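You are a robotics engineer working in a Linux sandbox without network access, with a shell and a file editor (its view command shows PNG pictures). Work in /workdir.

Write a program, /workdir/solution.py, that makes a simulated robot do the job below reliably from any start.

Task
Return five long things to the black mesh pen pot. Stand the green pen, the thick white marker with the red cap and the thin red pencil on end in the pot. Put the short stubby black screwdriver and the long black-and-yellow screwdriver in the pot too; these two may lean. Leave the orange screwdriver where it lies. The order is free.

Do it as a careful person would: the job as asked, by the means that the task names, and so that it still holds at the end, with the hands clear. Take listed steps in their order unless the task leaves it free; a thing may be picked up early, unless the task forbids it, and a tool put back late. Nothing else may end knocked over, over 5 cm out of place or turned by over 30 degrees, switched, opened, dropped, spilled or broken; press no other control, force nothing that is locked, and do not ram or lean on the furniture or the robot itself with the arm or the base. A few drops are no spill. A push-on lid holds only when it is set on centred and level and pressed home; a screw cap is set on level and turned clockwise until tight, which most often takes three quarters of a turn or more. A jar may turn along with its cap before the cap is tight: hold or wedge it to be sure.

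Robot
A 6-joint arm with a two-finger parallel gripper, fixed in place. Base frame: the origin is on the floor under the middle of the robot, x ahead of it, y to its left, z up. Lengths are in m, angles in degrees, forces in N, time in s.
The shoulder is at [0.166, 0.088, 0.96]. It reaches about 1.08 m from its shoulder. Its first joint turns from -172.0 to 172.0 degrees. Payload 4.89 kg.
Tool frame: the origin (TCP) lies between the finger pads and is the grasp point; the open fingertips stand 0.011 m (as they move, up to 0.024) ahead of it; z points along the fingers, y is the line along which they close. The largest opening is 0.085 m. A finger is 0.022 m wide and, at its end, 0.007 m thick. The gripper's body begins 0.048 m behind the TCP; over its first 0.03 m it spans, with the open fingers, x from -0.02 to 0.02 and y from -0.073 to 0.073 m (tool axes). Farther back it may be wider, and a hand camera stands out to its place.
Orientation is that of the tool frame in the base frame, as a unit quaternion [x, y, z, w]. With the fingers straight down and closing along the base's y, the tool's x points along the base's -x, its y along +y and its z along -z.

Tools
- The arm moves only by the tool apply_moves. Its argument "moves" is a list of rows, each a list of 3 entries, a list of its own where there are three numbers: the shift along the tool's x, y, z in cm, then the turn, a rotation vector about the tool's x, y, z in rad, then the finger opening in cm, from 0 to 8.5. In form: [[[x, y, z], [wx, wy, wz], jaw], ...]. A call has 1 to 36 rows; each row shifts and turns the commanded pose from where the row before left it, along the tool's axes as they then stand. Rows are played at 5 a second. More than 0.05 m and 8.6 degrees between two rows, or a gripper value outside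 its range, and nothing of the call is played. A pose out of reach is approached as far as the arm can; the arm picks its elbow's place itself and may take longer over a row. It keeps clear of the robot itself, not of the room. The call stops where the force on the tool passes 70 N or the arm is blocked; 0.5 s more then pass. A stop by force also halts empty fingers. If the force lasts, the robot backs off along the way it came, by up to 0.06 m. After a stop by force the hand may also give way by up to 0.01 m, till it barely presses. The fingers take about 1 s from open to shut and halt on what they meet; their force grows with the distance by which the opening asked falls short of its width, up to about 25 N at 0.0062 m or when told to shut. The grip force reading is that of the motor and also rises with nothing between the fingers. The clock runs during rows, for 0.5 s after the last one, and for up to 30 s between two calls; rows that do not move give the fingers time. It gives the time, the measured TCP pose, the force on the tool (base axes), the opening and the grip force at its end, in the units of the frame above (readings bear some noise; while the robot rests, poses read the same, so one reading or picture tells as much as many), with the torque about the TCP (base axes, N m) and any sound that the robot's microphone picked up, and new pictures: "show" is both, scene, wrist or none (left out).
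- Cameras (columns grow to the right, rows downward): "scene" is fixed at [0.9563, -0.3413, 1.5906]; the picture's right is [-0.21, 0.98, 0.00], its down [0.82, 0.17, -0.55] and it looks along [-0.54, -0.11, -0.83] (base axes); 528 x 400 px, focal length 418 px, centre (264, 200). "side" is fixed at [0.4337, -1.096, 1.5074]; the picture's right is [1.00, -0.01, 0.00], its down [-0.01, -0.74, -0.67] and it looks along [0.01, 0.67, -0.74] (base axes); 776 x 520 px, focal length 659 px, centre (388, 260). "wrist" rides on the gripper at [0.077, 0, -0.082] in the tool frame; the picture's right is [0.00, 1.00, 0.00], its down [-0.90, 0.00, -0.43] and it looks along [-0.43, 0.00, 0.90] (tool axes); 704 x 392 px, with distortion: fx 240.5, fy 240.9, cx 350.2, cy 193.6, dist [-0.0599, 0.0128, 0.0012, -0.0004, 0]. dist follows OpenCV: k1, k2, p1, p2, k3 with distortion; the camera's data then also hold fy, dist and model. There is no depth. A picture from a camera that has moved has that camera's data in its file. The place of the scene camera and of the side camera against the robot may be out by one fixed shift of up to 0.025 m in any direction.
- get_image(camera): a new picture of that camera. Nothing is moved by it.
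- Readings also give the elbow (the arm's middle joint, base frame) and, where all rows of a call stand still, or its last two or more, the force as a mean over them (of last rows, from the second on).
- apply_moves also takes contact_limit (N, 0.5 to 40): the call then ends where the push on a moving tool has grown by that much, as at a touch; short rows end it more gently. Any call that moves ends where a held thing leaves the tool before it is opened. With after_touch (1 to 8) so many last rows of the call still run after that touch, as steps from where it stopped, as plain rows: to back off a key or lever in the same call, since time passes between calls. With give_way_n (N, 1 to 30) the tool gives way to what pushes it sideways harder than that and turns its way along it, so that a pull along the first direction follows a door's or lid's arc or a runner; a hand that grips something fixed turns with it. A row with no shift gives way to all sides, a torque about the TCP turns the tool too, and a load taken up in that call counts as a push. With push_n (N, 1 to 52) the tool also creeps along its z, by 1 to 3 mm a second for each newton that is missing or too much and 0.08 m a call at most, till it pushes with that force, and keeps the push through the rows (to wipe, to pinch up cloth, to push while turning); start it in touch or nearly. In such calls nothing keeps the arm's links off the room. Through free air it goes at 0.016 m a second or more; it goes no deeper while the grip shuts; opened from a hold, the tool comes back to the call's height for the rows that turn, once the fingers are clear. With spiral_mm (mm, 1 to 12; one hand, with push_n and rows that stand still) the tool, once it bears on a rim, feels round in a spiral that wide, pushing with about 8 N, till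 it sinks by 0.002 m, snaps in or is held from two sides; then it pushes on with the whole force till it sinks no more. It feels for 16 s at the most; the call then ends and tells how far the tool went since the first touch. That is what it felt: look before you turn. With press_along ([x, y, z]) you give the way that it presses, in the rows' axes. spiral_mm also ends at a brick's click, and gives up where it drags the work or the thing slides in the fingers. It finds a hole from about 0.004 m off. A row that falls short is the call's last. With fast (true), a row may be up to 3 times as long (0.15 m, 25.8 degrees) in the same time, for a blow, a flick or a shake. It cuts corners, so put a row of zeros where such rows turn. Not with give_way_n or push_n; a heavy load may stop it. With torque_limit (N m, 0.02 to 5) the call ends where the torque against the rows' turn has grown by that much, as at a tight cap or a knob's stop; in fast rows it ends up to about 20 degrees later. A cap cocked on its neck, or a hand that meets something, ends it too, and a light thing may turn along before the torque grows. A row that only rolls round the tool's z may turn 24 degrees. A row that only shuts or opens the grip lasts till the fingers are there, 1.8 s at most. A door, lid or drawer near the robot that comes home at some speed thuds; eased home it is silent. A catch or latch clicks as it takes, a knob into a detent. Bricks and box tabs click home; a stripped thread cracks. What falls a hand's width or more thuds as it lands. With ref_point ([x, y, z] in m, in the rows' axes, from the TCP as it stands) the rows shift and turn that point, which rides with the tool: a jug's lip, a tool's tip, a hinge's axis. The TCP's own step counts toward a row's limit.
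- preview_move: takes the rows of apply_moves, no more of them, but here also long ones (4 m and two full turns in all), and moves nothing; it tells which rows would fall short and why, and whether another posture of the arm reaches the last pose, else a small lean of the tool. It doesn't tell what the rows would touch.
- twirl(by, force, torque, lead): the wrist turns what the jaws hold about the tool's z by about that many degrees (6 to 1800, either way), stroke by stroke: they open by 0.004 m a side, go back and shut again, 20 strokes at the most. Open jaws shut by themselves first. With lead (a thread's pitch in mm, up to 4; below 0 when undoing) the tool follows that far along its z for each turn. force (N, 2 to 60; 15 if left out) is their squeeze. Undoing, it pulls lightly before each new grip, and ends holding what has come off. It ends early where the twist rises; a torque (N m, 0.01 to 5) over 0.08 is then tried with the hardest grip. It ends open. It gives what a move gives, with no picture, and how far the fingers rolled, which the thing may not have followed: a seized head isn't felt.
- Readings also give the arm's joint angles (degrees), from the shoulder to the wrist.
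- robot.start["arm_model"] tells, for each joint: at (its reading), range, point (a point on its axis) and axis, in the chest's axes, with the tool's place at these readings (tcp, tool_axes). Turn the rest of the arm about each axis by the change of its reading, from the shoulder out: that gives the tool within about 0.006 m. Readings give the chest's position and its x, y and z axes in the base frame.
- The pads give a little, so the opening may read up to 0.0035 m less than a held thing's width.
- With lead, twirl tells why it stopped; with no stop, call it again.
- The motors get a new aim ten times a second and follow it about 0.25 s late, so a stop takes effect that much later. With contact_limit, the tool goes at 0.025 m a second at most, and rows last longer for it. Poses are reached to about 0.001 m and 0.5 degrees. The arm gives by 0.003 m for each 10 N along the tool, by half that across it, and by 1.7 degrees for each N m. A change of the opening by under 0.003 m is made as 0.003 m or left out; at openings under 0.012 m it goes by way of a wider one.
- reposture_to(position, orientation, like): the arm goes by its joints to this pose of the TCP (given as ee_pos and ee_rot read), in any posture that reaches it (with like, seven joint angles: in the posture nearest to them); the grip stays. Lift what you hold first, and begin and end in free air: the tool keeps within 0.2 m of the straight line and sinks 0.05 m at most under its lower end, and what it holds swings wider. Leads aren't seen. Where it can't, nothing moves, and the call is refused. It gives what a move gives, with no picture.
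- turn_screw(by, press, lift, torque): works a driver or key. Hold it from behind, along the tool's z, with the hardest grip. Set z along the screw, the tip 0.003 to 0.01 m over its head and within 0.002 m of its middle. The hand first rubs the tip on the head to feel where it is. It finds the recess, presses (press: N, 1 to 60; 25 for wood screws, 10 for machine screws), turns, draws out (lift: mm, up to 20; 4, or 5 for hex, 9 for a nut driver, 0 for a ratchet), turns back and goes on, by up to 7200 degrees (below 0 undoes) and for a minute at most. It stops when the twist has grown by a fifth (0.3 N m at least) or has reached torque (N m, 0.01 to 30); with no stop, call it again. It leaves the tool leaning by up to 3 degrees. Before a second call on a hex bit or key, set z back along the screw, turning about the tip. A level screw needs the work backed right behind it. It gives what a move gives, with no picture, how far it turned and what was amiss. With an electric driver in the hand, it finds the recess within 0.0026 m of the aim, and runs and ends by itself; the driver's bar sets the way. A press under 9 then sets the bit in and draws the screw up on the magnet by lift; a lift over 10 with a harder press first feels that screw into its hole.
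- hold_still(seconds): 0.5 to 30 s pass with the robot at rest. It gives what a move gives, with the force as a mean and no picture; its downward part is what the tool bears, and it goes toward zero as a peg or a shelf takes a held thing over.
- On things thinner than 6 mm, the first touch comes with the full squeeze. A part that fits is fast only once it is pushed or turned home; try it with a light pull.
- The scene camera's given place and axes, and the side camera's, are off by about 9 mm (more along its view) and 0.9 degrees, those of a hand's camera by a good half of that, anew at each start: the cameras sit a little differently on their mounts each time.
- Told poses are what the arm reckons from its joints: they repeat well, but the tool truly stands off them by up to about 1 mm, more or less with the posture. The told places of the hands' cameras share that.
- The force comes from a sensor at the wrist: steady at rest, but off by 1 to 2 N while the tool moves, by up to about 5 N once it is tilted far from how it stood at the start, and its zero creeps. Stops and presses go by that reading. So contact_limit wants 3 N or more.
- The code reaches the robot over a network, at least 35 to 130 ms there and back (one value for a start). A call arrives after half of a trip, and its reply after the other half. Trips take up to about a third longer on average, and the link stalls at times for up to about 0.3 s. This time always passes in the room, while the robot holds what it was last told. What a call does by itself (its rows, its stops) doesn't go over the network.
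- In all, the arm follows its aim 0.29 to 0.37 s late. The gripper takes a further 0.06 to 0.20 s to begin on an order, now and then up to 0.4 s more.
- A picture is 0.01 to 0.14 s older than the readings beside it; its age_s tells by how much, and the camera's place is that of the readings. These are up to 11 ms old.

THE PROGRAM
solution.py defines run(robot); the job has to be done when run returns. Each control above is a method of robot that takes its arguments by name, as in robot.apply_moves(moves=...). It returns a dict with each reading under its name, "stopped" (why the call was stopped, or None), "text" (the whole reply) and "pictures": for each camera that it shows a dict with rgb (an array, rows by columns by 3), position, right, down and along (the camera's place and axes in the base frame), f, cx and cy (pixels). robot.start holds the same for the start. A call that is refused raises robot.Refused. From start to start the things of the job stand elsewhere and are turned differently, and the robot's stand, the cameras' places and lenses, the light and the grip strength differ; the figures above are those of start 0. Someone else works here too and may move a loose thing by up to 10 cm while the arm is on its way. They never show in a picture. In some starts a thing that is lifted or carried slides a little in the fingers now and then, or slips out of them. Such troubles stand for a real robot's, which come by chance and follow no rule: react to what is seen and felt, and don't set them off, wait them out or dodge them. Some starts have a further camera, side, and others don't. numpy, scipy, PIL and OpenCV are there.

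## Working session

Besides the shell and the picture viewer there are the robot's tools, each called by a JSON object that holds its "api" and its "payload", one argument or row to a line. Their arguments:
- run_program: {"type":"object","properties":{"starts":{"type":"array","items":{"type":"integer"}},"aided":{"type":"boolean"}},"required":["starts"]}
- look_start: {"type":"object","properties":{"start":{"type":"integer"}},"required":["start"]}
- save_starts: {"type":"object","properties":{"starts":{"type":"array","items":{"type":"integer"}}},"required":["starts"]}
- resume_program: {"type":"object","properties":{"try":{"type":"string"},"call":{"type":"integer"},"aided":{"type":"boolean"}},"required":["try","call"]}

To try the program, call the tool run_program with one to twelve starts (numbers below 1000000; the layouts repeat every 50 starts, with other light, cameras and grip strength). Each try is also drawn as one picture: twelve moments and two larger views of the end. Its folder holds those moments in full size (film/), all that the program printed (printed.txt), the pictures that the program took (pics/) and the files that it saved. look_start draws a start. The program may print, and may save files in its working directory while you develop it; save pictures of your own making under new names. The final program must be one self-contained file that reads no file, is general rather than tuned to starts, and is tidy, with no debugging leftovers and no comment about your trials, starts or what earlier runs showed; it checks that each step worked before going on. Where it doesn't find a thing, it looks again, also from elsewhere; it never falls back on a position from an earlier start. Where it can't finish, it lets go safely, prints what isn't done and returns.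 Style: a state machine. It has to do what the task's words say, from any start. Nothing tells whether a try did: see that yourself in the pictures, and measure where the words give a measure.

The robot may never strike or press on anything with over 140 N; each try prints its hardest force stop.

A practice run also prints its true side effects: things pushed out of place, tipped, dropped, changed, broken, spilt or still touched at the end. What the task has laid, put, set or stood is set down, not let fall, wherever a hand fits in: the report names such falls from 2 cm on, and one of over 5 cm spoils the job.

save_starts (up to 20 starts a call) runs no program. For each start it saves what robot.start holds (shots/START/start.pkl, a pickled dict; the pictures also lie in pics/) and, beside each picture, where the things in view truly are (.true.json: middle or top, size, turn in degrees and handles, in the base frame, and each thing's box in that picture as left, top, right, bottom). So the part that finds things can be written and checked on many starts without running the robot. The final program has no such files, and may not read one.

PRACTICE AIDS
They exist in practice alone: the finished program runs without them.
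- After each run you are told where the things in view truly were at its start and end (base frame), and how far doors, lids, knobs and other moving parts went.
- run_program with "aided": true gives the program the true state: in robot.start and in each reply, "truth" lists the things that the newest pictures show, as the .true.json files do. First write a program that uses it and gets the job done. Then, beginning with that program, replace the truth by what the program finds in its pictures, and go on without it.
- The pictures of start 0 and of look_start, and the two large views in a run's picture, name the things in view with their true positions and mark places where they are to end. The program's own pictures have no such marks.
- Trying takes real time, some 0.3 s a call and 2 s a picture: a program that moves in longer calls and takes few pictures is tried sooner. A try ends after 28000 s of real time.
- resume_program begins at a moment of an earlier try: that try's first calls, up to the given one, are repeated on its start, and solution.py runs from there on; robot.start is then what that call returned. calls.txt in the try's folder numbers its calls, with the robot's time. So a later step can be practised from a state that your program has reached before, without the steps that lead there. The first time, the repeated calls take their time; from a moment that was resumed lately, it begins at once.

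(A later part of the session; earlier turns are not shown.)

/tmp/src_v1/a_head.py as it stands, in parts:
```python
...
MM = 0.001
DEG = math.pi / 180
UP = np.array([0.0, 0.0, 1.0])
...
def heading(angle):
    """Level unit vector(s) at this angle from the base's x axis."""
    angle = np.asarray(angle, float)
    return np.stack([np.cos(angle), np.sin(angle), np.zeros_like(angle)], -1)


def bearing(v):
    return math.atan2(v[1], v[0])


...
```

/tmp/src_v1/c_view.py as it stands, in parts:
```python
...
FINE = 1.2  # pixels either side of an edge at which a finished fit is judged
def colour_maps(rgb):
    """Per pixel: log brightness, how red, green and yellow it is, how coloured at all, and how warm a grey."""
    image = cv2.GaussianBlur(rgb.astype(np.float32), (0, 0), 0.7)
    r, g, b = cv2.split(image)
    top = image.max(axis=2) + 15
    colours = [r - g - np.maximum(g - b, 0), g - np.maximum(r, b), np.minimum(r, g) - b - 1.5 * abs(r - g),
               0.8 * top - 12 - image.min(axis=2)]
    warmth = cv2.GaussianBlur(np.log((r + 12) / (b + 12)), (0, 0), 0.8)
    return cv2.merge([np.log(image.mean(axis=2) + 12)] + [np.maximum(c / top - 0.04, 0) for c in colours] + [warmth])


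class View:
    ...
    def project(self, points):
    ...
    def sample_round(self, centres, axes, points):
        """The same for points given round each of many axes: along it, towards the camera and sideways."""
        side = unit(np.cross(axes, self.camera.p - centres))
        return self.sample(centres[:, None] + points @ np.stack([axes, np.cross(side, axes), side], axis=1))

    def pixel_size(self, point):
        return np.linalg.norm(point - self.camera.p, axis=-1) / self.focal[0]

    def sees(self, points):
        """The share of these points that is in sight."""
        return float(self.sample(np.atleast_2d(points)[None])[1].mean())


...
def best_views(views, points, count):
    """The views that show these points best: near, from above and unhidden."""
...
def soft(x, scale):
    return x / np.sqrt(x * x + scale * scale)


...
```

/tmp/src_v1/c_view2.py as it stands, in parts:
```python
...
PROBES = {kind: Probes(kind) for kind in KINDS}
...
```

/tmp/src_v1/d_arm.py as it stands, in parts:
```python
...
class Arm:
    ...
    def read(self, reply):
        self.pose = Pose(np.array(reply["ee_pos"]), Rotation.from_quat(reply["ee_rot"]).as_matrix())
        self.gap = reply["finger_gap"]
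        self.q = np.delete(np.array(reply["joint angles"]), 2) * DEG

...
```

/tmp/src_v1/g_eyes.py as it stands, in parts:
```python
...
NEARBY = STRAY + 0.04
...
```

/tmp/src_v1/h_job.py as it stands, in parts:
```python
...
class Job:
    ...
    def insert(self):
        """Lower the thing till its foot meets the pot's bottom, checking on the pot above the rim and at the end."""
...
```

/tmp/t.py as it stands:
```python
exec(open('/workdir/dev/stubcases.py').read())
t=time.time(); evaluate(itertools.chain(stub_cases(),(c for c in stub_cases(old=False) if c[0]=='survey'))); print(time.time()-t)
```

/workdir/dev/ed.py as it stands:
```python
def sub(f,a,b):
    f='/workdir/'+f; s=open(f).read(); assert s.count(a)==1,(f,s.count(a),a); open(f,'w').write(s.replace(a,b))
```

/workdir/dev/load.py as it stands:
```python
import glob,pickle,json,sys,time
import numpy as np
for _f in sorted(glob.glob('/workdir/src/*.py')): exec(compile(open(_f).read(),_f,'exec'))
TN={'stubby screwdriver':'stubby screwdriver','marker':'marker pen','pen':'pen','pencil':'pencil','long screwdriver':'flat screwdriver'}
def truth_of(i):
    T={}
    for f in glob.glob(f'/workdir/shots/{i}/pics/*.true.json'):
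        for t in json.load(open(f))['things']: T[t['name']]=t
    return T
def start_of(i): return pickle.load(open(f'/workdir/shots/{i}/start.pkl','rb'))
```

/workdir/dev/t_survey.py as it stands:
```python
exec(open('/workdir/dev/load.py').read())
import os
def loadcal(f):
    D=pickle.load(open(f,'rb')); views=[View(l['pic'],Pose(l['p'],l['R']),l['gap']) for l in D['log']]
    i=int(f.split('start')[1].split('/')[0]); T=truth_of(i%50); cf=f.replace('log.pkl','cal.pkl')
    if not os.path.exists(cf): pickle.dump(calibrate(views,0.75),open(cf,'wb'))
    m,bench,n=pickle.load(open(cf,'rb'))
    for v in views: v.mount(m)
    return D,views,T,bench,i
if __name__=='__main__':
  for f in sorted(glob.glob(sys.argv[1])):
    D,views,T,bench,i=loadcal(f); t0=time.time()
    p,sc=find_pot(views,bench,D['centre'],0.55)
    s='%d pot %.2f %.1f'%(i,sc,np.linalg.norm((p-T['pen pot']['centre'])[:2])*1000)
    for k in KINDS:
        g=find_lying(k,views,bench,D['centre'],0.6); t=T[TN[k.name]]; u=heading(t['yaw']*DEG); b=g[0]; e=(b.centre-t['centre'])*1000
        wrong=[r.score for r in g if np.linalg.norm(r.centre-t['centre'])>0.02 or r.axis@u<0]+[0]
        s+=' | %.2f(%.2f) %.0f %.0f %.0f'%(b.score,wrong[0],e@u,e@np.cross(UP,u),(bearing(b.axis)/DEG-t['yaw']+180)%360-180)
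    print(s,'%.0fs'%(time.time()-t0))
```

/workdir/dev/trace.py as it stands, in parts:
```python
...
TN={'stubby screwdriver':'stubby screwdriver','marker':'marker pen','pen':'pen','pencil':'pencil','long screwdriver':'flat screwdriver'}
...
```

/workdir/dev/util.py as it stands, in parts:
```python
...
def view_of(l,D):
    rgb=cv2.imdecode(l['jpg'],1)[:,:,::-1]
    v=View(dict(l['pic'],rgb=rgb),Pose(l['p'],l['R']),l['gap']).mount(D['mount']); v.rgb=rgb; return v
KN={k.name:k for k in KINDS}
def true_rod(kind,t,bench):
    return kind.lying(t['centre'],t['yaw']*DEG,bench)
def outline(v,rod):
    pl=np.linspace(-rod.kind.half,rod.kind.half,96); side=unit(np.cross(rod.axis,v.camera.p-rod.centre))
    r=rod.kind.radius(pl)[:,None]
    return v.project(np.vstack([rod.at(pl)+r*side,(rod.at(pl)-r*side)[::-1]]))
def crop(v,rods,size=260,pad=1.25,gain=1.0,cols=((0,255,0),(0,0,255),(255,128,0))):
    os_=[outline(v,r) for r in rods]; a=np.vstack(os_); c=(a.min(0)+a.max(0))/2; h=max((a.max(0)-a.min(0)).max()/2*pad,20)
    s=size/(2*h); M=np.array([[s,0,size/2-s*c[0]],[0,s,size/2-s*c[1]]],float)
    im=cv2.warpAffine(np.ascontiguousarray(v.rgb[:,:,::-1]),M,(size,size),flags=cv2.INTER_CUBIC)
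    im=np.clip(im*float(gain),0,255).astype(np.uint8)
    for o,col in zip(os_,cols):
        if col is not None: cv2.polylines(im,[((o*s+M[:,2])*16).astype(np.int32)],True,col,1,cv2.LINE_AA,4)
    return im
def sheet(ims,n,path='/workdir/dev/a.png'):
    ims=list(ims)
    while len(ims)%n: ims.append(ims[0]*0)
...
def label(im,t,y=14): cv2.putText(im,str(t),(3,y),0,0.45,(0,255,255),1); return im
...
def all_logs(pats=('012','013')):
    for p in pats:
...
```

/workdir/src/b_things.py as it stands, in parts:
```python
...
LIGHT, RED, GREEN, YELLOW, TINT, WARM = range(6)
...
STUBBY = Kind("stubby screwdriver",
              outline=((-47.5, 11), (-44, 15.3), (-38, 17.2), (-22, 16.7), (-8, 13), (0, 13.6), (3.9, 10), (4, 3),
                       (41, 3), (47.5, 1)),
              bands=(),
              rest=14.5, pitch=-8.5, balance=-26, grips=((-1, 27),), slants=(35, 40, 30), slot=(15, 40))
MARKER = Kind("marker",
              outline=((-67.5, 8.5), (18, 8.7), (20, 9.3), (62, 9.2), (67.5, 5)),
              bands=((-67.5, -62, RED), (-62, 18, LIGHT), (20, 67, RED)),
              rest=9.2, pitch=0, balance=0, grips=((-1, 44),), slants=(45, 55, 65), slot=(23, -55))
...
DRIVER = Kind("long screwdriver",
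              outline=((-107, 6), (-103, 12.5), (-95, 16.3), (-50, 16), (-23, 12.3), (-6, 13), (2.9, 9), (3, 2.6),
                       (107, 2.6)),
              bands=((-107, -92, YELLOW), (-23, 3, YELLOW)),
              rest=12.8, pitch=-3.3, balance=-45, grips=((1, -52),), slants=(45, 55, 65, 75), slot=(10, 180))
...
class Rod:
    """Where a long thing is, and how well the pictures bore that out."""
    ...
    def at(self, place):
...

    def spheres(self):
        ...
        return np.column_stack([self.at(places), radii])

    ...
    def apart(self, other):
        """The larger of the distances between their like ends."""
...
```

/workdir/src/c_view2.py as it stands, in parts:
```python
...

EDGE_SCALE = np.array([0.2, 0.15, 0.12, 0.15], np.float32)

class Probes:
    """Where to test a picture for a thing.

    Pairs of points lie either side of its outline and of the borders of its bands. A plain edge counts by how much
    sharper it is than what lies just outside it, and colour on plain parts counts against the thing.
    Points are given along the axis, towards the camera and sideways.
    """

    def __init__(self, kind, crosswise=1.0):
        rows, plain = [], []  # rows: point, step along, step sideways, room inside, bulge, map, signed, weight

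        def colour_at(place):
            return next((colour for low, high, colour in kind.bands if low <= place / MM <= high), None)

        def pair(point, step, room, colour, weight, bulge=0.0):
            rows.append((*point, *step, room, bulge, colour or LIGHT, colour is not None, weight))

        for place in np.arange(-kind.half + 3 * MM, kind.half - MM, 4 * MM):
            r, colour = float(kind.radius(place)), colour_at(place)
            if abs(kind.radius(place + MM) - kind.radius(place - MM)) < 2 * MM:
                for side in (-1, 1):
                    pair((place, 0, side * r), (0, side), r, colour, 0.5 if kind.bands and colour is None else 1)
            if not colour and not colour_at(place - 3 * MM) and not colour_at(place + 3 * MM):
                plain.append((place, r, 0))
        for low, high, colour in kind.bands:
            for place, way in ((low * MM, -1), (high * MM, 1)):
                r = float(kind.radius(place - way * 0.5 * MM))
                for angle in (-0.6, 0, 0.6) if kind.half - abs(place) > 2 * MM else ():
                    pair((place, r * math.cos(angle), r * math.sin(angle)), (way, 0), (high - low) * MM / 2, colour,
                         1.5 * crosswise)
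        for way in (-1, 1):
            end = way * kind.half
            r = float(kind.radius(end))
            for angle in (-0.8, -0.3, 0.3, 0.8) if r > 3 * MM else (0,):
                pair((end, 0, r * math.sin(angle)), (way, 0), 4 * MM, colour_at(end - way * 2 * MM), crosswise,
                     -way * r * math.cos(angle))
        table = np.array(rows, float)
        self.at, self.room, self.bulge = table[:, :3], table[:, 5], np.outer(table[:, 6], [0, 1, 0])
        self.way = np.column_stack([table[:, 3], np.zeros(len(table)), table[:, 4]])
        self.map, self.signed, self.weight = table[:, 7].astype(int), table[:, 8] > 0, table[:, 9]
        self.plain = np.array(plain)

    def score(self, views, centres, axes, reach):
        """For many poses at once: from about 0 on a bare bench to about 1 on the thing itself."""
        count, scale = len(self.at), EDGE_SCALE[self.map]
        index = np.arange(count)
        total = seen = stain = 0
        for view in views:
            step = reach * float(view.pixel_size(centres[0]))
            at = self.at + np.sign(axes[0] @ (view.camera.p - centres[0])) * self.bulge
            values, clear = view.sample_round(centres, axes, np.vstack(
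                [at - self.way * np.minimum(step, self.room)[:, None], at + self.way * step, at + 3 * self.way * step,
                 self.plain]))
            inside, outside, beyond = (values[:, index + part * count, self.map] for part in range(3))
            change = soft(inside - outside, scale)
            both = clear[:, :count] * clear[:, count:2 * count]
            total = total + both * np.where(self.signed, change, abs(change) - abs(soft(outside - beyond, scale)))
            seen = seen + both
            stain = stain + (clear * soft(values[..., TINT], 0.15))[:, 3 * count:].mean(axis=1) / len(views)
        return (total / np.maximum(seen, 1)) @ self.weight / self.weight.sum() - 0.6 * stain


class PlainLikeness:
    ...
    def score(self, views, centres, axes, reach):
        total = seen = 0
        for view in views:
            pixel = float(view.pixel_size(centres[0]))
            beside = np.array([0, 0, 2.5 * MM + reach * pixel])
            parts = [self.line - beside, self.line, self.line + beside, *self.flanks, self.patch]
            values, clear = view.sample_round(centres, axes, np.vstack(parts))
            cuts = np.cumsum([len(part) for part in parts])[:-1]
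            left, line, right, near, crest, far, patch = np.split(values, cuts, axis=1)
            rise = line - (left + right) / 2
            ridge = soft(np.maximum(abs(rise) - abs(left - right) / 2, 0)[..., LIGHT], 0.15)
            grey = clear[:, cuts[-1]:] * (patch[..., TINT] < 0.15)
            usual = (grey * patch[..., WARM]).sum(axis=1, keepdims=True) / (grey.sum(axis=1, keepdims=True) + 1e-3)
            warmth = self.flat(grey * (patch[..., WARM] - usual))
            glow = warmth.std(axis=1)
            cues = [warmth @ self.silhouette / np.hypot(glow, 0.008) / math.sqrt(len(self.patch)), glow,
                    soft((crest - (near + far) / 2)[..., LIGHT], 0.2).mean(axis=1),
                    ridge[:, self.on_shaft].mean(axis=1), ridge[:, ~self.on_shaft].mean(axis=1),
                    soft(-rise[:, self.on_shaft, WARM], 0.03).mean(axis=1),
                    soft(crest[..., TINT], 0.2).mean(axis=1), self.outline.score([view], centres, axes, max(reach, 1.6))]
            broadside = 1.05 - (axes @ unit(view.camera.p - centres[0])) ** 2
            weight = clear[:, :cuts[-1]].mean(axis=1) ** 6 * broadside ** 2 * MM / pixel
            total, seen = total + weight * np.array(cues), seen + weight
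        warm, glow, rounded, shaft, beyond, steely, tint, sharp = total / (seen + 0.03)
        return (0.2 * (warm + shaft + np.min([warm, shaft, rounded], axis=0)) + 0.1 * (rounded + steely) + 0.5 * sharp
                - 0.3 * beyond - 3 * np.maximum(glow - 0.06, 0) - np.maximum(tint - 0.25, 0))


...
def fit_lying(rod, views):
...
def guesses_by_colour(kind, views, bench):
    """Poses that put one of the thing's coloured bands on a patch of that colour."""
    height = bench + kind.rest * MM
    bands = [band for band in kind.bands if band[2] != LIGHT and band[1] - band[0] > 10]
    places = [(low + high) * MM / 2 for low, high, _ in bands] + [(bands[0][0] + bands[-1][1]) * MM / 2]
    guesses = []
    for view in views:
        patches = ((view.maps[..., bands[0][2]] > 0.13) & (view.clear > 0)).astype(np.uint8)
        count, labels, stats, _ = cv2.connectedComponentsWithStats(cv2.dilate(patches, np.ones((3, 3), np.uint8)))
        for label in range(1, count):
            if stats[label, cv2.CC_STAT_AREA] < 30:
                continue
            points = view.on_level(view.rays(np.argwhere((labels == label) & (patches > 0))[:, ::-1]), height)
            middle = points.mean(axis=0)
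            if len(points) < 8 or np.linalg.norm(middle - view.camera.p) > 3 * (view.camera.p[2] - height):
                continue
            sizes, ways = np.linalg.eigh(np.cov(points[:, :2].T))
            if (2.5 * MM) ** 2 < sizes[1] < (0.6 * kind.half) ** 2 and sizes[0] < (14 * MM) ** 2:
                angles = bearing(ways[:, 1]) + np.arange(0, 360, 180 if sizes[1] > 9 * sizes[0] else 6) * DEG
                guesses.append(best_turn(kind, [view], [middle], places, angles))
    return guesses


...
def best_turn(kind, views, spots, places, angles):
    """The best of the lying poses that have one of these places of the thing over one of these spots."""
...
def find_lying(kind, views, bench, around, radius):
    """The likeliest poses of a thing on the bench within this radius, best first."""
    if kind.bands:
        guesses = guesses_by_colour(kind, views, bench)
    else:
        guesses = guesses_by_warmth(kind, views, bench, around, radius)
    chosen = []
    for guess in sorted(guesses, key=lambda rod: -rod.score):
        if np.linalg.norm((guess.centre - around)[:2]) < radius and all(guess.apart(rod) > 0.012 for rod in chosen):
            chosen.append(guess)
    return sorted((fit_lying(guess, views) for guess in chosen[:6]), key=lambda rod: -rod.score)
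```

```bash
cd /workdir; python3 - <<'EOF'
import sys; sys.path.insert(0,'dev')
from ed import sub
sub('src/c_view2.py','''r, colour, 0.5 if kind.bands and colour is None else 1)''','''r, colour, 0.25 if kind.bands and colour is None else 1)''')
sub('src/c_view2.py','''np.where(self.signed, change, abs(change) - abs(soft(outside - beyond, scale)))''','''np.where(self.signed, change, 1.5 * (abs(change) - abs(soft(outside - beyond, scale))))''')
sub('src/c_view2.py','+ 0.5 * sharp','+ 0.33 * sharp')
EOF
cat > dev/t_col.py <<'EOF'
exec(open('/workdir/dev/util.py').read())
R={}
for name,D in all_logs(sys.argv[1:] or ['012_start1','013']):
    b=D['bench']
    for l in D['log']:
        if l['state']!='approach' or l['kind']==STUBBY.name or TN[l['kind']] not in l['truth']: continue
        k=KN[l['kind']]; v=view_of(l,D); tr=true_rod(k,l['truth'][TN[k.name]],b)
        if k is DRIVER: tr.centre=tr.at(-4*MM)
        g=find_lying(k,[v],b,tr.centre,NEARBY+0.2); ok=[r for r in g if r.apart(tr)<0.03]; f=ok[0] if ok else Rod(k,tr.centre,tr.axis)
        e=(f.centre-tr.centre)*1000
        R.setdefault(k.name,[]).append((f.score,max([r.score for r in g if r.apart(tr)>0.03 and np.linalg.norm(r.centre-tr.centre)<0.1]+[0]),max([r.score for r in g if np.linalg.norm(r.centre-tr.centre)>0.1]+[0]),e@tr.axis,e@np.cross(UP,tr.axis),name,l['n']))
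for k,r in R.items():
    a=np.array([x[:5] for x in r]); print(k,len(a),'true',np.sort(a[:,0])[:4].round(2),'med %.2f  flipmargin %.2f other %.2f along %.1f±%.1f side %.1f±%.1f'%(np.median(a[:,0]),(a[:,0]-a[:,1]).min(),a[:,2].max(),a[:,3].mean(),a[:,3].std(),a[:,4].mean(),a[:,4].std()),min(r)[5:])
EOF
python3 dev/t_col.py > /tmp/o1 & python3 dev/t_survey.py 'runs/006_start*/log.pkl' | cut -d'|' -f3-; wait; cat /tmp/o1
```

```text
 0.80(0.31) 1 -1 -0 | 0.64(0.59) -0 1 0 | 0.73(0.57) -0 0 -0 | 0.56(0.31) -3 1 0 6s
 0.83(0.62) 2 2 -0 | 0.62(0.52) 1 0 -1 | 0.69(0.34) 1 1 -0 | 0.45(0.24) -4 -1 -1 5s
 0.85(0.62) 0 2 0 | 0.62(0.56) 2 0 -1 | 0.76(0.50) 1 1 -0 | 0.47(0.13) -4 0 -1 5s
 0.88(0.62) 1 3 1 | 0.66(0.06) 0 2 -0 | 0.67(0.55) 1 -1 0 | 0.49(0.23) -6 -1 -0 5s
 0.75(0.55) 0 1 -1 | 0.66(0.49) 0 3 -1 | 0.82(0.63) 3 -1 -0 | 0.53(0.24) -5 0 -0 5s
 0.82(0.59) -1 1 0 | 0.67(0.61) -0 -1 -1 | 0.86(0.64) 3 2 -0 | 0.69(0.30) 1 -1 -0 5s
 0.79(0.30) 2 2 -0 | 0.65(0.22) 1 1 -0 | 0.63(0.54) 2 -0 -0 | 0.47(0.24) -4 -0 -1 5s
 0.83(0.62) 1 3 -1 | 0.63(0.56) -1 3 1 | 0.63(0.53) 2 -1 -0 | 0.55(0.26) -2 -2 -0 5s
 0.75(0.60) 2 3 -0 | 0.48(0.41) -1 -3 -4 | 0.80(0.60) 1 2 0 | 0.18(0.18) -109 -3 -174 6s
 0.76(0.58) 3 1 0 | 0.66(0.51) -1 0 -1 | 0.81(0.60) 1 -1 1 | 0.60(0.26) -5 -1 -0 6s
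marker 18 true [0.77 0.79 0.79 0.8 ] med 0.83  flipmargin 0.20 other 0.32 along 1.4±1.2 side 2.3±0.9 ('013_start4', 101)
pen 24 true [0.   0.57 0.62 0.63] med 0.68  flipmargin -0.60 other 0.00 along 0.5±0.6 side 1.3±1.3 ('013_start5', 104)
pencil 23 true [0. 0. 0. 0.] med 0.59  flipmargin -0.67 other 0.20 along 1.0±1.3 side 0.2±0.6 ('013_start6', 205)
long screwdriver 22 true [0.26 0.35 0.35 0.35] med 0.43  flipmargin 0.24 other 0.27 along 0.1±1.8 side -1.1±1.1 ('012_start1', 328)
```

```bash
cd /workdir; cat > /tmp/t2.py <<'EOF'
exec(open('/workdir/dev/t_survey.py').read().split("if __name__")[0]); exec(open('/workdir/dev/util.py').read())
ims=[]
D,views,T,b,i=loadcal('/workdir/runs/006_start8/log.pkl')
for v,l in zip(views,D['log']): v.rgb=l['pic']['rgb']
tr=true_rod(DRIVER,T['flat screwdriver'],b); print(fit_lying(tr,views).score)
for v in best_views(views,tr.spheres()[:,:3],2): ims.append(crop(v,[tr],240,cols=(None,)))
for name,D in all_logs(['012_start1','013']):
    b=D['bench']
    for l in D['log']:
        if l['state']!='approach' or l['kind'] in(STUBBY.name,MARKER.name) or TN[l['kind']] not in l['truth']: continue
        k=KN[l['kind']]; v=view_of(l,D); tr=true_rod(k,l['truth'][TN[k.name]],b)
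        g=find_lying(k,[v],b,tr.centre,NEARBY); ok=[r for r in g if r.apart(tr)<0.03]
        if (not ok or ok[0].score<0.36) and len(ims)<15:
            ims.append(label(crop(v,[tr]+g[:1],240,cols=(None,(255,0,0))),'%s:%d %.2f %.2f'%(name[9:],l['n'],g[0].score if g else 0,fit_lying(tr,[v]).score)))
sheet(ims,5)
EOF
python3 /tmp/t2.py
```

```text
0.4156302026574978
```

View /workdir/dev/a.png

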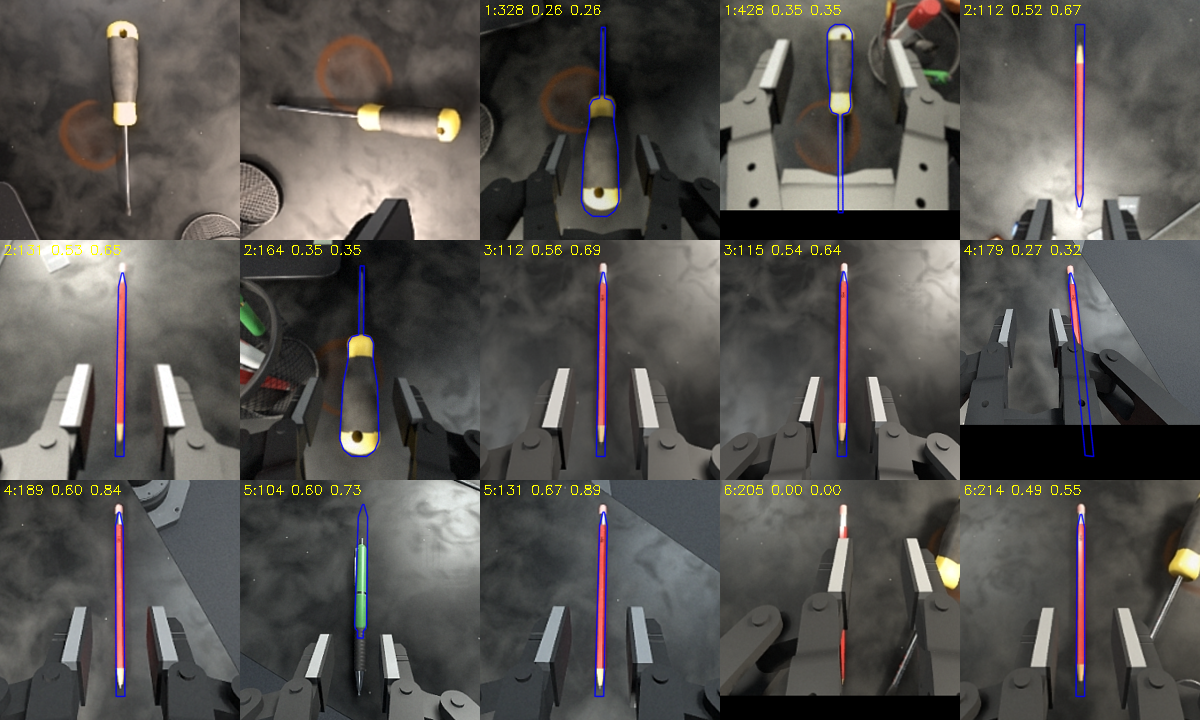

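```bash
cd /workdir; cat > /tmp/t2.py <<'EOF'
exec(open('/workdir/dev/t_survey.py').read().split("if __name__")[0]); exec(open('/workdir/dev/util.py').read())
import colorsys
def cases():
    for f in sorted(glob.glob('/workdir/runs/006_start*/log.pkl')):
        D,views,T,b,i=loadcal(f)
        for v,l in zip(views,D['log']): v.rgb=l['pic']['rgb']; yield 'o%d'%i,v,T,b
    for name,D in all_logs(['012_start1','013']):
        for l in D['log']:
            if l['state'] in('approach','search') : yield name[4:],view_of(l,D),l['truth'],D['bench']
P={}
for name,v,T,b in cases():
    med=np.median(v.rgb[v.clear>0].reshape(-1,3),0)
    for nm in ('flat screwdriver','cross screwdriver'):
        t=T.get(nm)
        if not t or t['centre'][2]>0.78: continue
        h=t['size'][0]/2; u=heading(t['yaw']*DEG); c=np.array(t['centre'])
        r=Rod(DRIVER,c,u); pts=np.array([r.at(s)+w*np.cross(UP,u) for s in np.arange(-h,0.01,2*MM) for w in(-.006,0,.006)])
        if v.sees(pts)<0.9 or np.linalg.norm(v.camera.p-c)>0.6: continue
        px=cv2.remap(np.ascontiguousarray(v.rgb),v.project(pts[None]),None,cv2.INTER_LINEAR)[0].astype(float)
        px=px[(px[:,0]-px[:,2]>45)]
        if len(px)>5: P.setdefault((name,nm),[]).append((np.median(px,0),med,np.median((px[:,1]-px[:,2])/(px[:,0]-px[:,2]))))
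for nm in ('flat screwdriver','cross screwdriver'):
  print(nm,truth_of(0).get(nm,{}).get('size'))
  for (name,n2),a in P.items():
    if n2==nm:
        hs=np.array([x[2] for x in a]); print('  ',name,len(a),np.median([x[0] for x in a],0).round(),(np.median([x[1]/x[1][1] for x in a],0))[::2].round(2),'hue %.2f %.2f %.2f'%(hs.min(),np.median(hs),hs.max()))
EOF
python3 /tmp/t2.py
```

```text
flat screwdriver [0.214, 0.034, 0.031]
   o0 3 [251. 247. 154.] [0.95 1.03] hue 0.96 0.97 1.01
   o1 5 [212. 203. 109.] [0.98 0.95] hue 0.84 0.88 0.95
   o2 3 [248. 226. 129.] [1.   0.96] hue 0.88 0.89 0.94
   o3 5 [236. 229. 144.] [1.   0.98] hue 0.80 0.91 0.93
   o4 3 [228. 212. 115.] [0.97 1.01] hue 0.83 0.86 0.96
   o5 2 [229. 226. 129.] [0.95 1.03] hue 0.89 0.95 1.00
   o6 6 [236. 220. 122.] [1.03 0.95] hue 0.81 0.86 0.92
   o7 5 [220. 206. 118.] [0.98 1.  ] hue 0.84 0.88 0.91
   o8 5 [218. 180. 101.] [1.08 0.96] hue 0.69 0.73 0.78
   o9 5 [253. 253. 169.] [0.99 0.99] hue 0.88 0.98 1.00
   start1 45 [222. 218. 132.] [1.   0.95] hue 0.79 0.93 0.98
   start2 6 [248. 226. 104.] [0.99 0.97] hue 0.82 0.85 0.99
   start3 4 [238. 226. 152.] [1.01 0.97] hue 0.84 0.90 1.00
   start4 9 [241. 224. 122.] [0.98 1.  ] hue 0.82 0.85 1.00
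   start5 5 [241. 235. 134.] [0.97 1.02] hue 0.86 0.97 1.13
   start6 16 [254. 243. 137.] [1.02 0.94] hue 0.79 0.91 0.99
   start7 11 [224. 208. 122.] [1.   0.97] hue 0.84 0.89 0.94
cross screwdriver None
   start1 23 [216. 162. 119.] [1.   0.94] hue 0.16 0.51 0.63
   start2 1 [250. 180. 122.] [0.98 0.97] hue 0.49 0.49 0.49
   start3 1 [206. 132.  83.] [1. 1.] hue 0.39 0.39 0.39
   start4 1 [221. 160. 117.] [0.98 0.98] hue 0.43 0.43 0.43
   start5 1 [185. 113.  71.] [0.94 1.04] hue 0.39 0.39 0.39
   start6 6 [192. 137.  92.] [1.02 0.94] hue 0.38 0.43 0.50
   start7 4 [226. 171. 121.] [1.01 0.96] hue 0.48 0.49 0.50
```

```bash
cd /workdir; python3 - <<'EOF'
import sys; sys.path.insert(0,'dev')
from ed import sub
sub('src/c_view.py','''    colours = [r - g - np.maximum(g - b, 0), g - np.maximum(r, b), np.minimum(r, g) - b - 1.5 * abs(r - g),
''','''    yellow = np.minimum(r, g) - b
    colours = [r - g - np.maximum(g - b, 0), g - np.maximum(r, b), np.minimum(yellow, 2.2 * yellow - 3.4 * abs(r - g)),
''')
sub('src/c_view2.py','[0.2, 0.15, 0.12, 0.15]','[0.2, 0.15, 0.12, 0.1]')
sub('src/c_view2.py','step = reach * float(view.pixel_size(centres[0]))','step = reach * max(float(view.pixel_size(centres[0])), MM)')
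sub('src/c_view2.py','self.outline.score([view], centres, axes, max(reach, 1.6))','self.outline.score([view], centres, axes, reach)')
sub('src/c_view2.py','''                angles = bearing(ways[:, 1]) + np.arange(0, 360, 180 if sizes[1] > 9 * sizes[0] else 6) * DEG
                guesses.append(best_turn(kind, [view], [middle], places, angles))
''','''                angles = bearing(ways[:, 1]) + np.arange(0, 180, 180 if sizes[1] > 9 * sizes[0] else 6) * DEG
                guesses += [best_turn(kind, [view], [middle], places, angles + flip) for flip in (0, math.pi)]
''')
sub('src/c_view2.py','''all(guess.apart(rod) > 0.012 for rod in chosen)''','''all(guess.apart(rod) > 0.015 for rod in chosen)''')
sub('src/c_view2.py','chosen[:6]','chosen[:8]')
EOF
python3 dev/t_col.py > /tmp/o1 & python3 dev/t_survey.py 'runs/006_start*/log.pkl' | cut -d'|' -f2-; wait; cat /tmp/o1; python3 /tmp/t.py
```

```text
 0.72(0.49) -1 -0 -1 | 0.80(0.31) 1 -1 -0 | 0.64(0.59) -0 1 0 | 0.73(0.57) -0 0 -0 | 0.51(0.38) -2 1 0 8s
 0.69(0.41) 2 0 -4 | 0.83(0.62) 2 2 -0 | 0.62(0.53) 1 0 -1 | 0.69(0.54) 1 1 -0 | 0.44(0.33) -4 -1 -1 7s
 0.73(0.46) 3 -2 3 | 0.85(0.62) 0 2 0 | 0.62(0.56) 2 0 -1 | 0.76(0.56) 1 1 -0 | 0.47(0.32) -5 1 -1 8s
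 0.64(0.40) 0 3 -5 | 0.88(0.62) 1 3 1 | 0.66(0.54) 0 2 -0 | 0.67(0.55) 1 -1 0 | 0.55(0.31) -6 -0 -1 7s
 0.71(0.48) 0 -1 0 | 0.75(0.55) 0 1 -1 | 0.66(0.50) 0 3 -1 | 0.82(0.63) 3 -1 -0 | 0.55(0.29) -6 1 -0 7s
 0.65(0.48) -0 -2 -1 | 0.82(0.59) -1 1 0 | 0.67(0.61) -0 -1 -1 | 0.86(0.64) 3 2 -0 | 0.68(0.41) 1 -1 -0 8s
 0.88(0.48) -0 -1 2 | 0.79(0.30) 2 2 -0 | 0.65(0.55) 1 1 -0 | 0.63(0.54) 2 -0 -0 | 0.49(0.29) -5 -0 -1 8s
 0.79(0.53) 3 1 3 | 0.83(0.62) 1 3 -1 | 0.63(0.56) -1 3 1 | 0.63(0.53) 2 -1 -0 | 0.50(0.28) -2 -2 -0 7s
 0.65(0.36) -6 -1 -3 | 0.75(0.60) 2 3 -0 | 0.48(0.41) -1 -3 -4 | 0.80(0.60) 1 2 0 | 0.48(0.25) -6 2 -1 7s
 0.69(0.59) 1 1 0 | 0.77(0.58) 2 1 0 | 0.66(0.51) -1 0 -1 | 0.81(0.60) 1 -1 1 | 0.58(0.32) -6 -1 -0 8s
marker 18 true [0.79 0.81 0.82 0.83] med 0.84  flipmargin 0.20 other 0.32 along 1.4±1.2 side 2.3±0.9 ('013_start4', 98)
pen 24 true [0.57 0.62 0.63 0.64] med 0.69  flipmargin 0.05 other 0.00 along 0.6±0.7 side 1.4±1.3 ('013_start7', 102)
pencil 23 true [0.   0.   0.55 0.63] med 0.67  flipmargin -0.25 other 0.21 along 1.7±1.3 side 0.4±0.8 ('013_start6', 205)
long screwdriver 22 true [0.3  0.31 0.33 0.35] med 0.52  flipmargin 0.05 other 0.38 along 1.8±5.5 side -0.9±1.2 ('012_start1', 428)
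survey wrong 40 41 41 45 48 48 54 55
   found 64 64 65 65 67 69 69 69 71 71 71 72 | local 63 64 65 66 67 69 69 69 71 71 71 72 median 71
   along 0.5±2.6 max 8   side -0.3±1.6 max 3   yaw 0.1±2.7 max 5
   worst margins [('013_start7', 0.22), ('012_start0', 0.23), ('o3', 0.24), ('o0', 0.24)]
close wrong 38 39 40 46 50 51 53 57
   found 48 54 58 59 59 60 60 60 63 65 69 69 | local 49 54 58 59 59 60 60 60 63 65 68 69 median 72
   along 1.9±2.1 max 6   side -1.1±2.2 max 7   yaw -0.9±2.0 max 6
   worst margins [('013_start7:25', 0.06), ('012_start0:43', 0.1), ('012_start1:22', 0.2), ('012_start0:40', 0.2)]
neg wrong 37 39 40 41 41 42 45 53
97.56435346603394
```

```bash
cd /workdir; python3 - <<'EOF'
import sys; sys.path.insert(0,'dev')
from ed import sub
sub('src/b_things.py','''              outline=((-107, 6), (-103, 12.5), (-95, 16.3), (-50, 16), (-23, 12.3), (-6, 13), (2.9, 9), (3, 2.6),
                       (107, 2.6)),
              bands=((-107, -92, YELLOW), (-23, 3, YELLOW)),''','''              outline=((-109, 7), (-105, 13), (-97, 16.5), (-52, 16), (-26, 12.6), (-8, 13.6), (-0.6, 9), (-0.5, 2.6),
                       (109, 2.6)),
              bands=((-109, -91.5, YELLOW), (-25.5, -0.5, YELLOW)),''')
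EOF
cat > /tmp/t2.py <<'EOF'
exec(open('/workdir/dev/util.py').read())
P=PROBES[DRIVER]; acc=[]; st=[]
for name,D in all_logs(['012_start1','013']):
    for l in D['log']:
        if l['state']!='approach' or l['kind']!=DRIVER.name or TN[l['kind']] not in l['truth']: continue
        v=view_of(l,D); tr=true_rod(DRIVER,l['truth'][TN[DRIVER.name]],D['bench']); tr.centre=tr.at(-2*MM); f=fit_lying(tr,[v]); w=P.weight.copy(); row=[]
        z=Probes(DRIVER); z.weight=np.eye(len(w))[0]
        base=None
        for i in range(len(w)):
            z.weight=np.eye(len(w))[i]; row.append(z.score([v],f.centre[None],f.axis[None],FINE)[0])
        vals,cl=v.sample_round(f.centre[None],f.axis[None],P.plain); stain=0.6*(cl*soft(vals[...,TINT],0.15)).mean(); st.append((f.score,stain,(f.centre-tr.centre)@tr.axis*1000)); acc.append(np.array(row)+stain)
a=np.mean(acc,0); print(np.round(np.array(st).T,2))
print(' '.join('%d%s:%.0f'%(P.at[i,0]*1000,'x' if P.way[i,0] else ('c' if P.signed[i] else ''),a[i]*10) for i in range(len(a)) if P.way[i,0] or P.way[i,2]>0))
EOF
python3 /tmp/t2.py
```

```text
[[ 0.37  0.55  0.37  0.35  0.4   0.31  0.49  0.66  0.76  0.69  0.58  0.56
   0.73  0.69  0.58  0.58  0.58  0.63  0.67  0.64  0.67  0.61]
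 [ 0.    0.    0.    0.    0.    0.    0.    0.    0.    0.    0.    0.
   0.    0.    0.    0.    0.    0.    0.    0.    0.    0.  ]
 [ 1.19  0.85  1.11  4.89  6.02  5.22  0.42  0.6  -1.31 -0.56 -2.03 -1.08
   4.01  4.27 -0.53 -0.56  0.08  2.73  1.08  2.04  0.09  1.92]]
-102c:3 -97c:5 -93c:7 -89:6 -85:5 -81:7 -77:7 -73:7 -69:6 -65:7 -61:7 -57:6 -53:7 -49:7 -45:6 -41:6 -37:6 -33:6 -29:8 -25:9 -21c:8 -17c:9 -13c:8 -9c:8 -5c:6 -1c:5 2:5 6:8 10:8 14:8 18:8 22:7 26:7 30:8 34:9 38:10 42:10 46:10 50:10 54:9 58:9 62:8 66:7 70:8 74:8 78:8 82:7 86:6 90:7 94:5 98:5 102:3 106:1 -91x:0 -91x:3 -91x:1 -25x:4 -25x:5 -25x:6 0x:8 0x:7 0x:8 -109x:3 -109x:4 -109x:2 -109x:3 109x:2
```

```bash
cd /workdir; cat > dev/t_orange.py <<'EOF'
exec(open('/workdir/dev/util.py').read())
S=[];Tr=[]
for name,D in all_logs(['012','013']):
    sv=[view_of(l,D) for l in D['log'] if l['state']=='survey']; t0=None; k=0
    for l in D['log']:
        t=l['truth'].get('cross screwdriver')
        if l['state']=='approach' and l['kind']==DRIVER.name and TN[l['kind']] in l['truth'] and name!='012_start0':
            tr=true_rod(DRIVER,l['truth'][TN[DRIVER.name]],D['bench']); Tr.append(fit_lying(tr,[view_of(l,D)]).score)
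        if not t or l['state'] in('insert',): continue
        t0=t; k+=1
        if k%4: continue
        v=view_of(l,D); r=true_rod(DRIVER,t,D['bench'])
        if v.sees(r.spheres()[:,:3])>0.7: S.append(max(fit_lying(Rod(DRIVER,r.at(d),r.axis),[v]).score for d in(0,0.012)))
    if t0: r=true_rod(DRIVER,t0,D['bench']); print(name,t0['size'],'%.2f'%max(fit_lying(Rod(DRIVER,r.at(d),r.axis),sv).score for d in(0,0.012)),end='; ')
print('\norange',len(S),np.sort(S)[-8:].round(2),'true',np.sort(Tr)[:8].round(2))
EOF
python3 dev/t_orange.py; sed -i 's/np.minimum(yellow, 2.2 \* yellow - 3.4 \* abs(r - g)),/np.minimum(yellow, 2.2 * yellow - 3.4 * abs(r - g)),/; s/    yellow = np.minimum(r, g) - b$/    yellow = np.minimum(r, g) - b + np.clip(np.minimum(r, g) - 200, 0, 25)  # in strong light it bleaches/' src/c_view.py; python3 dev/t_orange.py
```

```text
012_start0 [0.204, 0.034, 0.031] 0.24; 012_start1 [0.204, 0.034, 0.031] 0.20; 013_start2 [0.204, 0.034, 0.031] 0.17; 013_start3 [0.204, 0.034, 0.031] 0.15; 013_start4 [0.204, 0.034, 0.031] 0.23; 013_start5 [0.204, 0.034, 0.031] 0.18; 013_start6 [0.204, 0.034, 0.031] 0.18; 013_start7 [0.204, 0.034, 0.031] 0.27; 
orange 33 [0.26 0.26 0.27 0.31 0.31 0.31 0.35 0.36] true [0.31 0.35 0.37 0.37 0.4  0.49 0.55 0.57]
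012_start0 [0.204, 0.034, 0.031] 0.29; 012_start1 [0.204, 0.034, 0.031] 0.22; 013_start2 [0.204, 0.034, 0.031] 0.22; 013_start3 [0.204, 0.034, 0.031] 0.19; 013_start4 [0.204, 0.034, 0.031] 0.32; 013_start5 [0.204, 0.034, 0.031] 0.23; 013_start6 [0.204, 0.034, 0.031] 0.23; 013_start7 [0.204, 0.034, 0.031] 0.30; 
orange 33 [0.32 0.32 0.33 0.33 0.33 0.35 0.36 0.38] true [0.46 0.48 0.51 0.53 0.53 0.58 0.61 0.64]
```

```bash
cd /workdir; python3 - <<'EOF'
import sys; sys.path.insert(0,'dev')
from ed import sub
sub('src/c_view2.py','''        rows, plain = [], []  # rows: point, step along, step sideways, room inside, bulge, map, signed, weight
''','''        rows = []  # point, step along, step sideways, room inside, bulge, map, signed, weight
        crest = []  # point, and the share of each map that may show there
''')
sub('src/c_view2.py','''            if not colour and not colour_at(place - 3 * MM) and not colour_at(place + 3 * MM):
                plain.append((place, r, 0))
''','''            if colour != LIGHT and colour == colour_at(place - 3 * MM) == colour_at(place + 3 * MM):
                crest.append((place, r, 0, *(3.0 * (index == colour) for index in range(WARM + 1))))
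''')
sub('src/c_view2.py','''        self.plain = np.array(plain)
''','''        self.crest, self.allowed = np.split(np.array(crest), [3], axis=1)
''')
sub('src/c_view2.py','''                 self.plain]))''','''                 self.crest]))''')
sub('src/c_view2.py','''            stain = stain + (clear * soft(values[..., TINT], 0.15))[:, 3 * count:].mean(axis=1) / len(views)
''','''            crest = values[:, 3 * count:]
            foreign = np.maximum(crest[..., TINT] - (crest * self.allowed).sum(axis=2), 0)
            stain = stain + (clear[:, 3 * count:] * soft(foreign, 0.15)).mean(axis=1) / len(views)
''')
sub('src/c_view2.py','and colour on plain parts counts against the thing','and any colour but its own counts against the thing')
EOF
python3 dev/t_orange.py; python3 dev/t_col.py > /tmp/o1 & python3 dev/t_survey.py 'runs/006_start*/log.pkl' | cut -d'|' -f3-; wait; cat /tmp/o1
```

```text
012_start0 [0.204, 0.034, 0.031] 0.26; 012_start1 [0.204, 0.034, 0.031] 0.19; 013_start2 [0.204, 0.034, 0.031] 0.19; 013_start3 [0.204, 0.034, 0.031] 0.15; 013_start4 [0.204, 0.034, 0.031] 0.31; 013_start5 [0.204, 0.034, 0.031] 0.22; 013_start6 [0.204, 0.034, 0.031] 0.20; 013_start7 [0.204, 0.034, 0.031] 0.25; 
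orange 33 [0.29 0.3  0.3  0.32 0.32 0.33 0.33 0.35] true [0.46 0.48 0.51 0.53 0.53 0.58 0.61 0.64]
 0.80(0.60) 1 -1 -0 | 0.64(0.59) -0 1 0 | 0.81(0.68) -0 0 -0 | 0.72(0.41) -1 1 0 9s
 0.83(0.62) 2 2 -0 | 0.62(0.53) 1 0 -1 | 0.77(0.62) 0 1 0 | 0.54(0.35) 1 -1 -1 9s
 0.85(0.62) 0 2 0 | 0.62(0.56) 2 0 -1 | 0.82(0.68) 1 1 0 | 0.63(0.36) -0 0 -1 7s
 0.88(0.62) 1 3 1 | 0.66(0.54) 1 2 -0 | 0.80(0.66) 0 -0 0 | 0.69(0.34) -3 -1 -1 8s
 0.75(0.55) -0 1 -1 | 0.66(0.50) 0 3 -1 | 0.83(0.68) 3 -1 -0 | 0.73(0.33) -3 0 -0 8s
 0.82(0.59) -1 1 0 | 0.67(0.61) -0 -1 -1 | 0.86(0.70) 3 2 -0 | 0.82(0.39) 2 -1 -0 7s
 0.79(0.41) 2 2 -0 | 0.65(0.55) 1 1 -0 | 0.78(0.63) 1 -0 -0 | 0.66(0.35) -1 -1 -1 8s
 0.83(0.62) 1 2 -1 | 0.63(0.56) -1 3 1 | 0.81(0.66) 1 -1 -0 | 0.67(0.36) 1 -2 -0 8s
 0.75(0.60) 2 3 -0 | 0.53(0.41) -0 -4 -3 | 0.80(0.66) 1 2 0 | 0.70(0.29) -3 2 -0 8s
 0.77(0.58) 2 1 0 | 0.66(0.48) -1 0 -1 | 0.84(0.71) 0 -1 0 | 0.74(0.36) -2 -1 -0 8s
marker 18 true [0.79 0.81 0.82 0.83] med 0.84  flipmargin 0.20 other 0.39 along 1.4±1.2 side 2.3±0.9 ('013_start4', 98)
pen 24 true [0.57 0.62 0.63 0.64] med 0.69  flipmargin 0.05 other 0.00 along 0.6±0.7 side 1.4±1.3 ('013_start7', 102)
pencil 23 true [0.   0.   0.74 0.74] med 0.81  flipmargin -0.25 other 0.21 along 1.1±1.2 side 0.5±0.9 ('013_start6', 205)
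long screwdriver 22 true [0.46 0.48 0.51 0.53] med 0.68  flipmargin 0.18 other 0.41 along 3.8±1.5 side -1.0±1.1 ('012_start1', 325)
```

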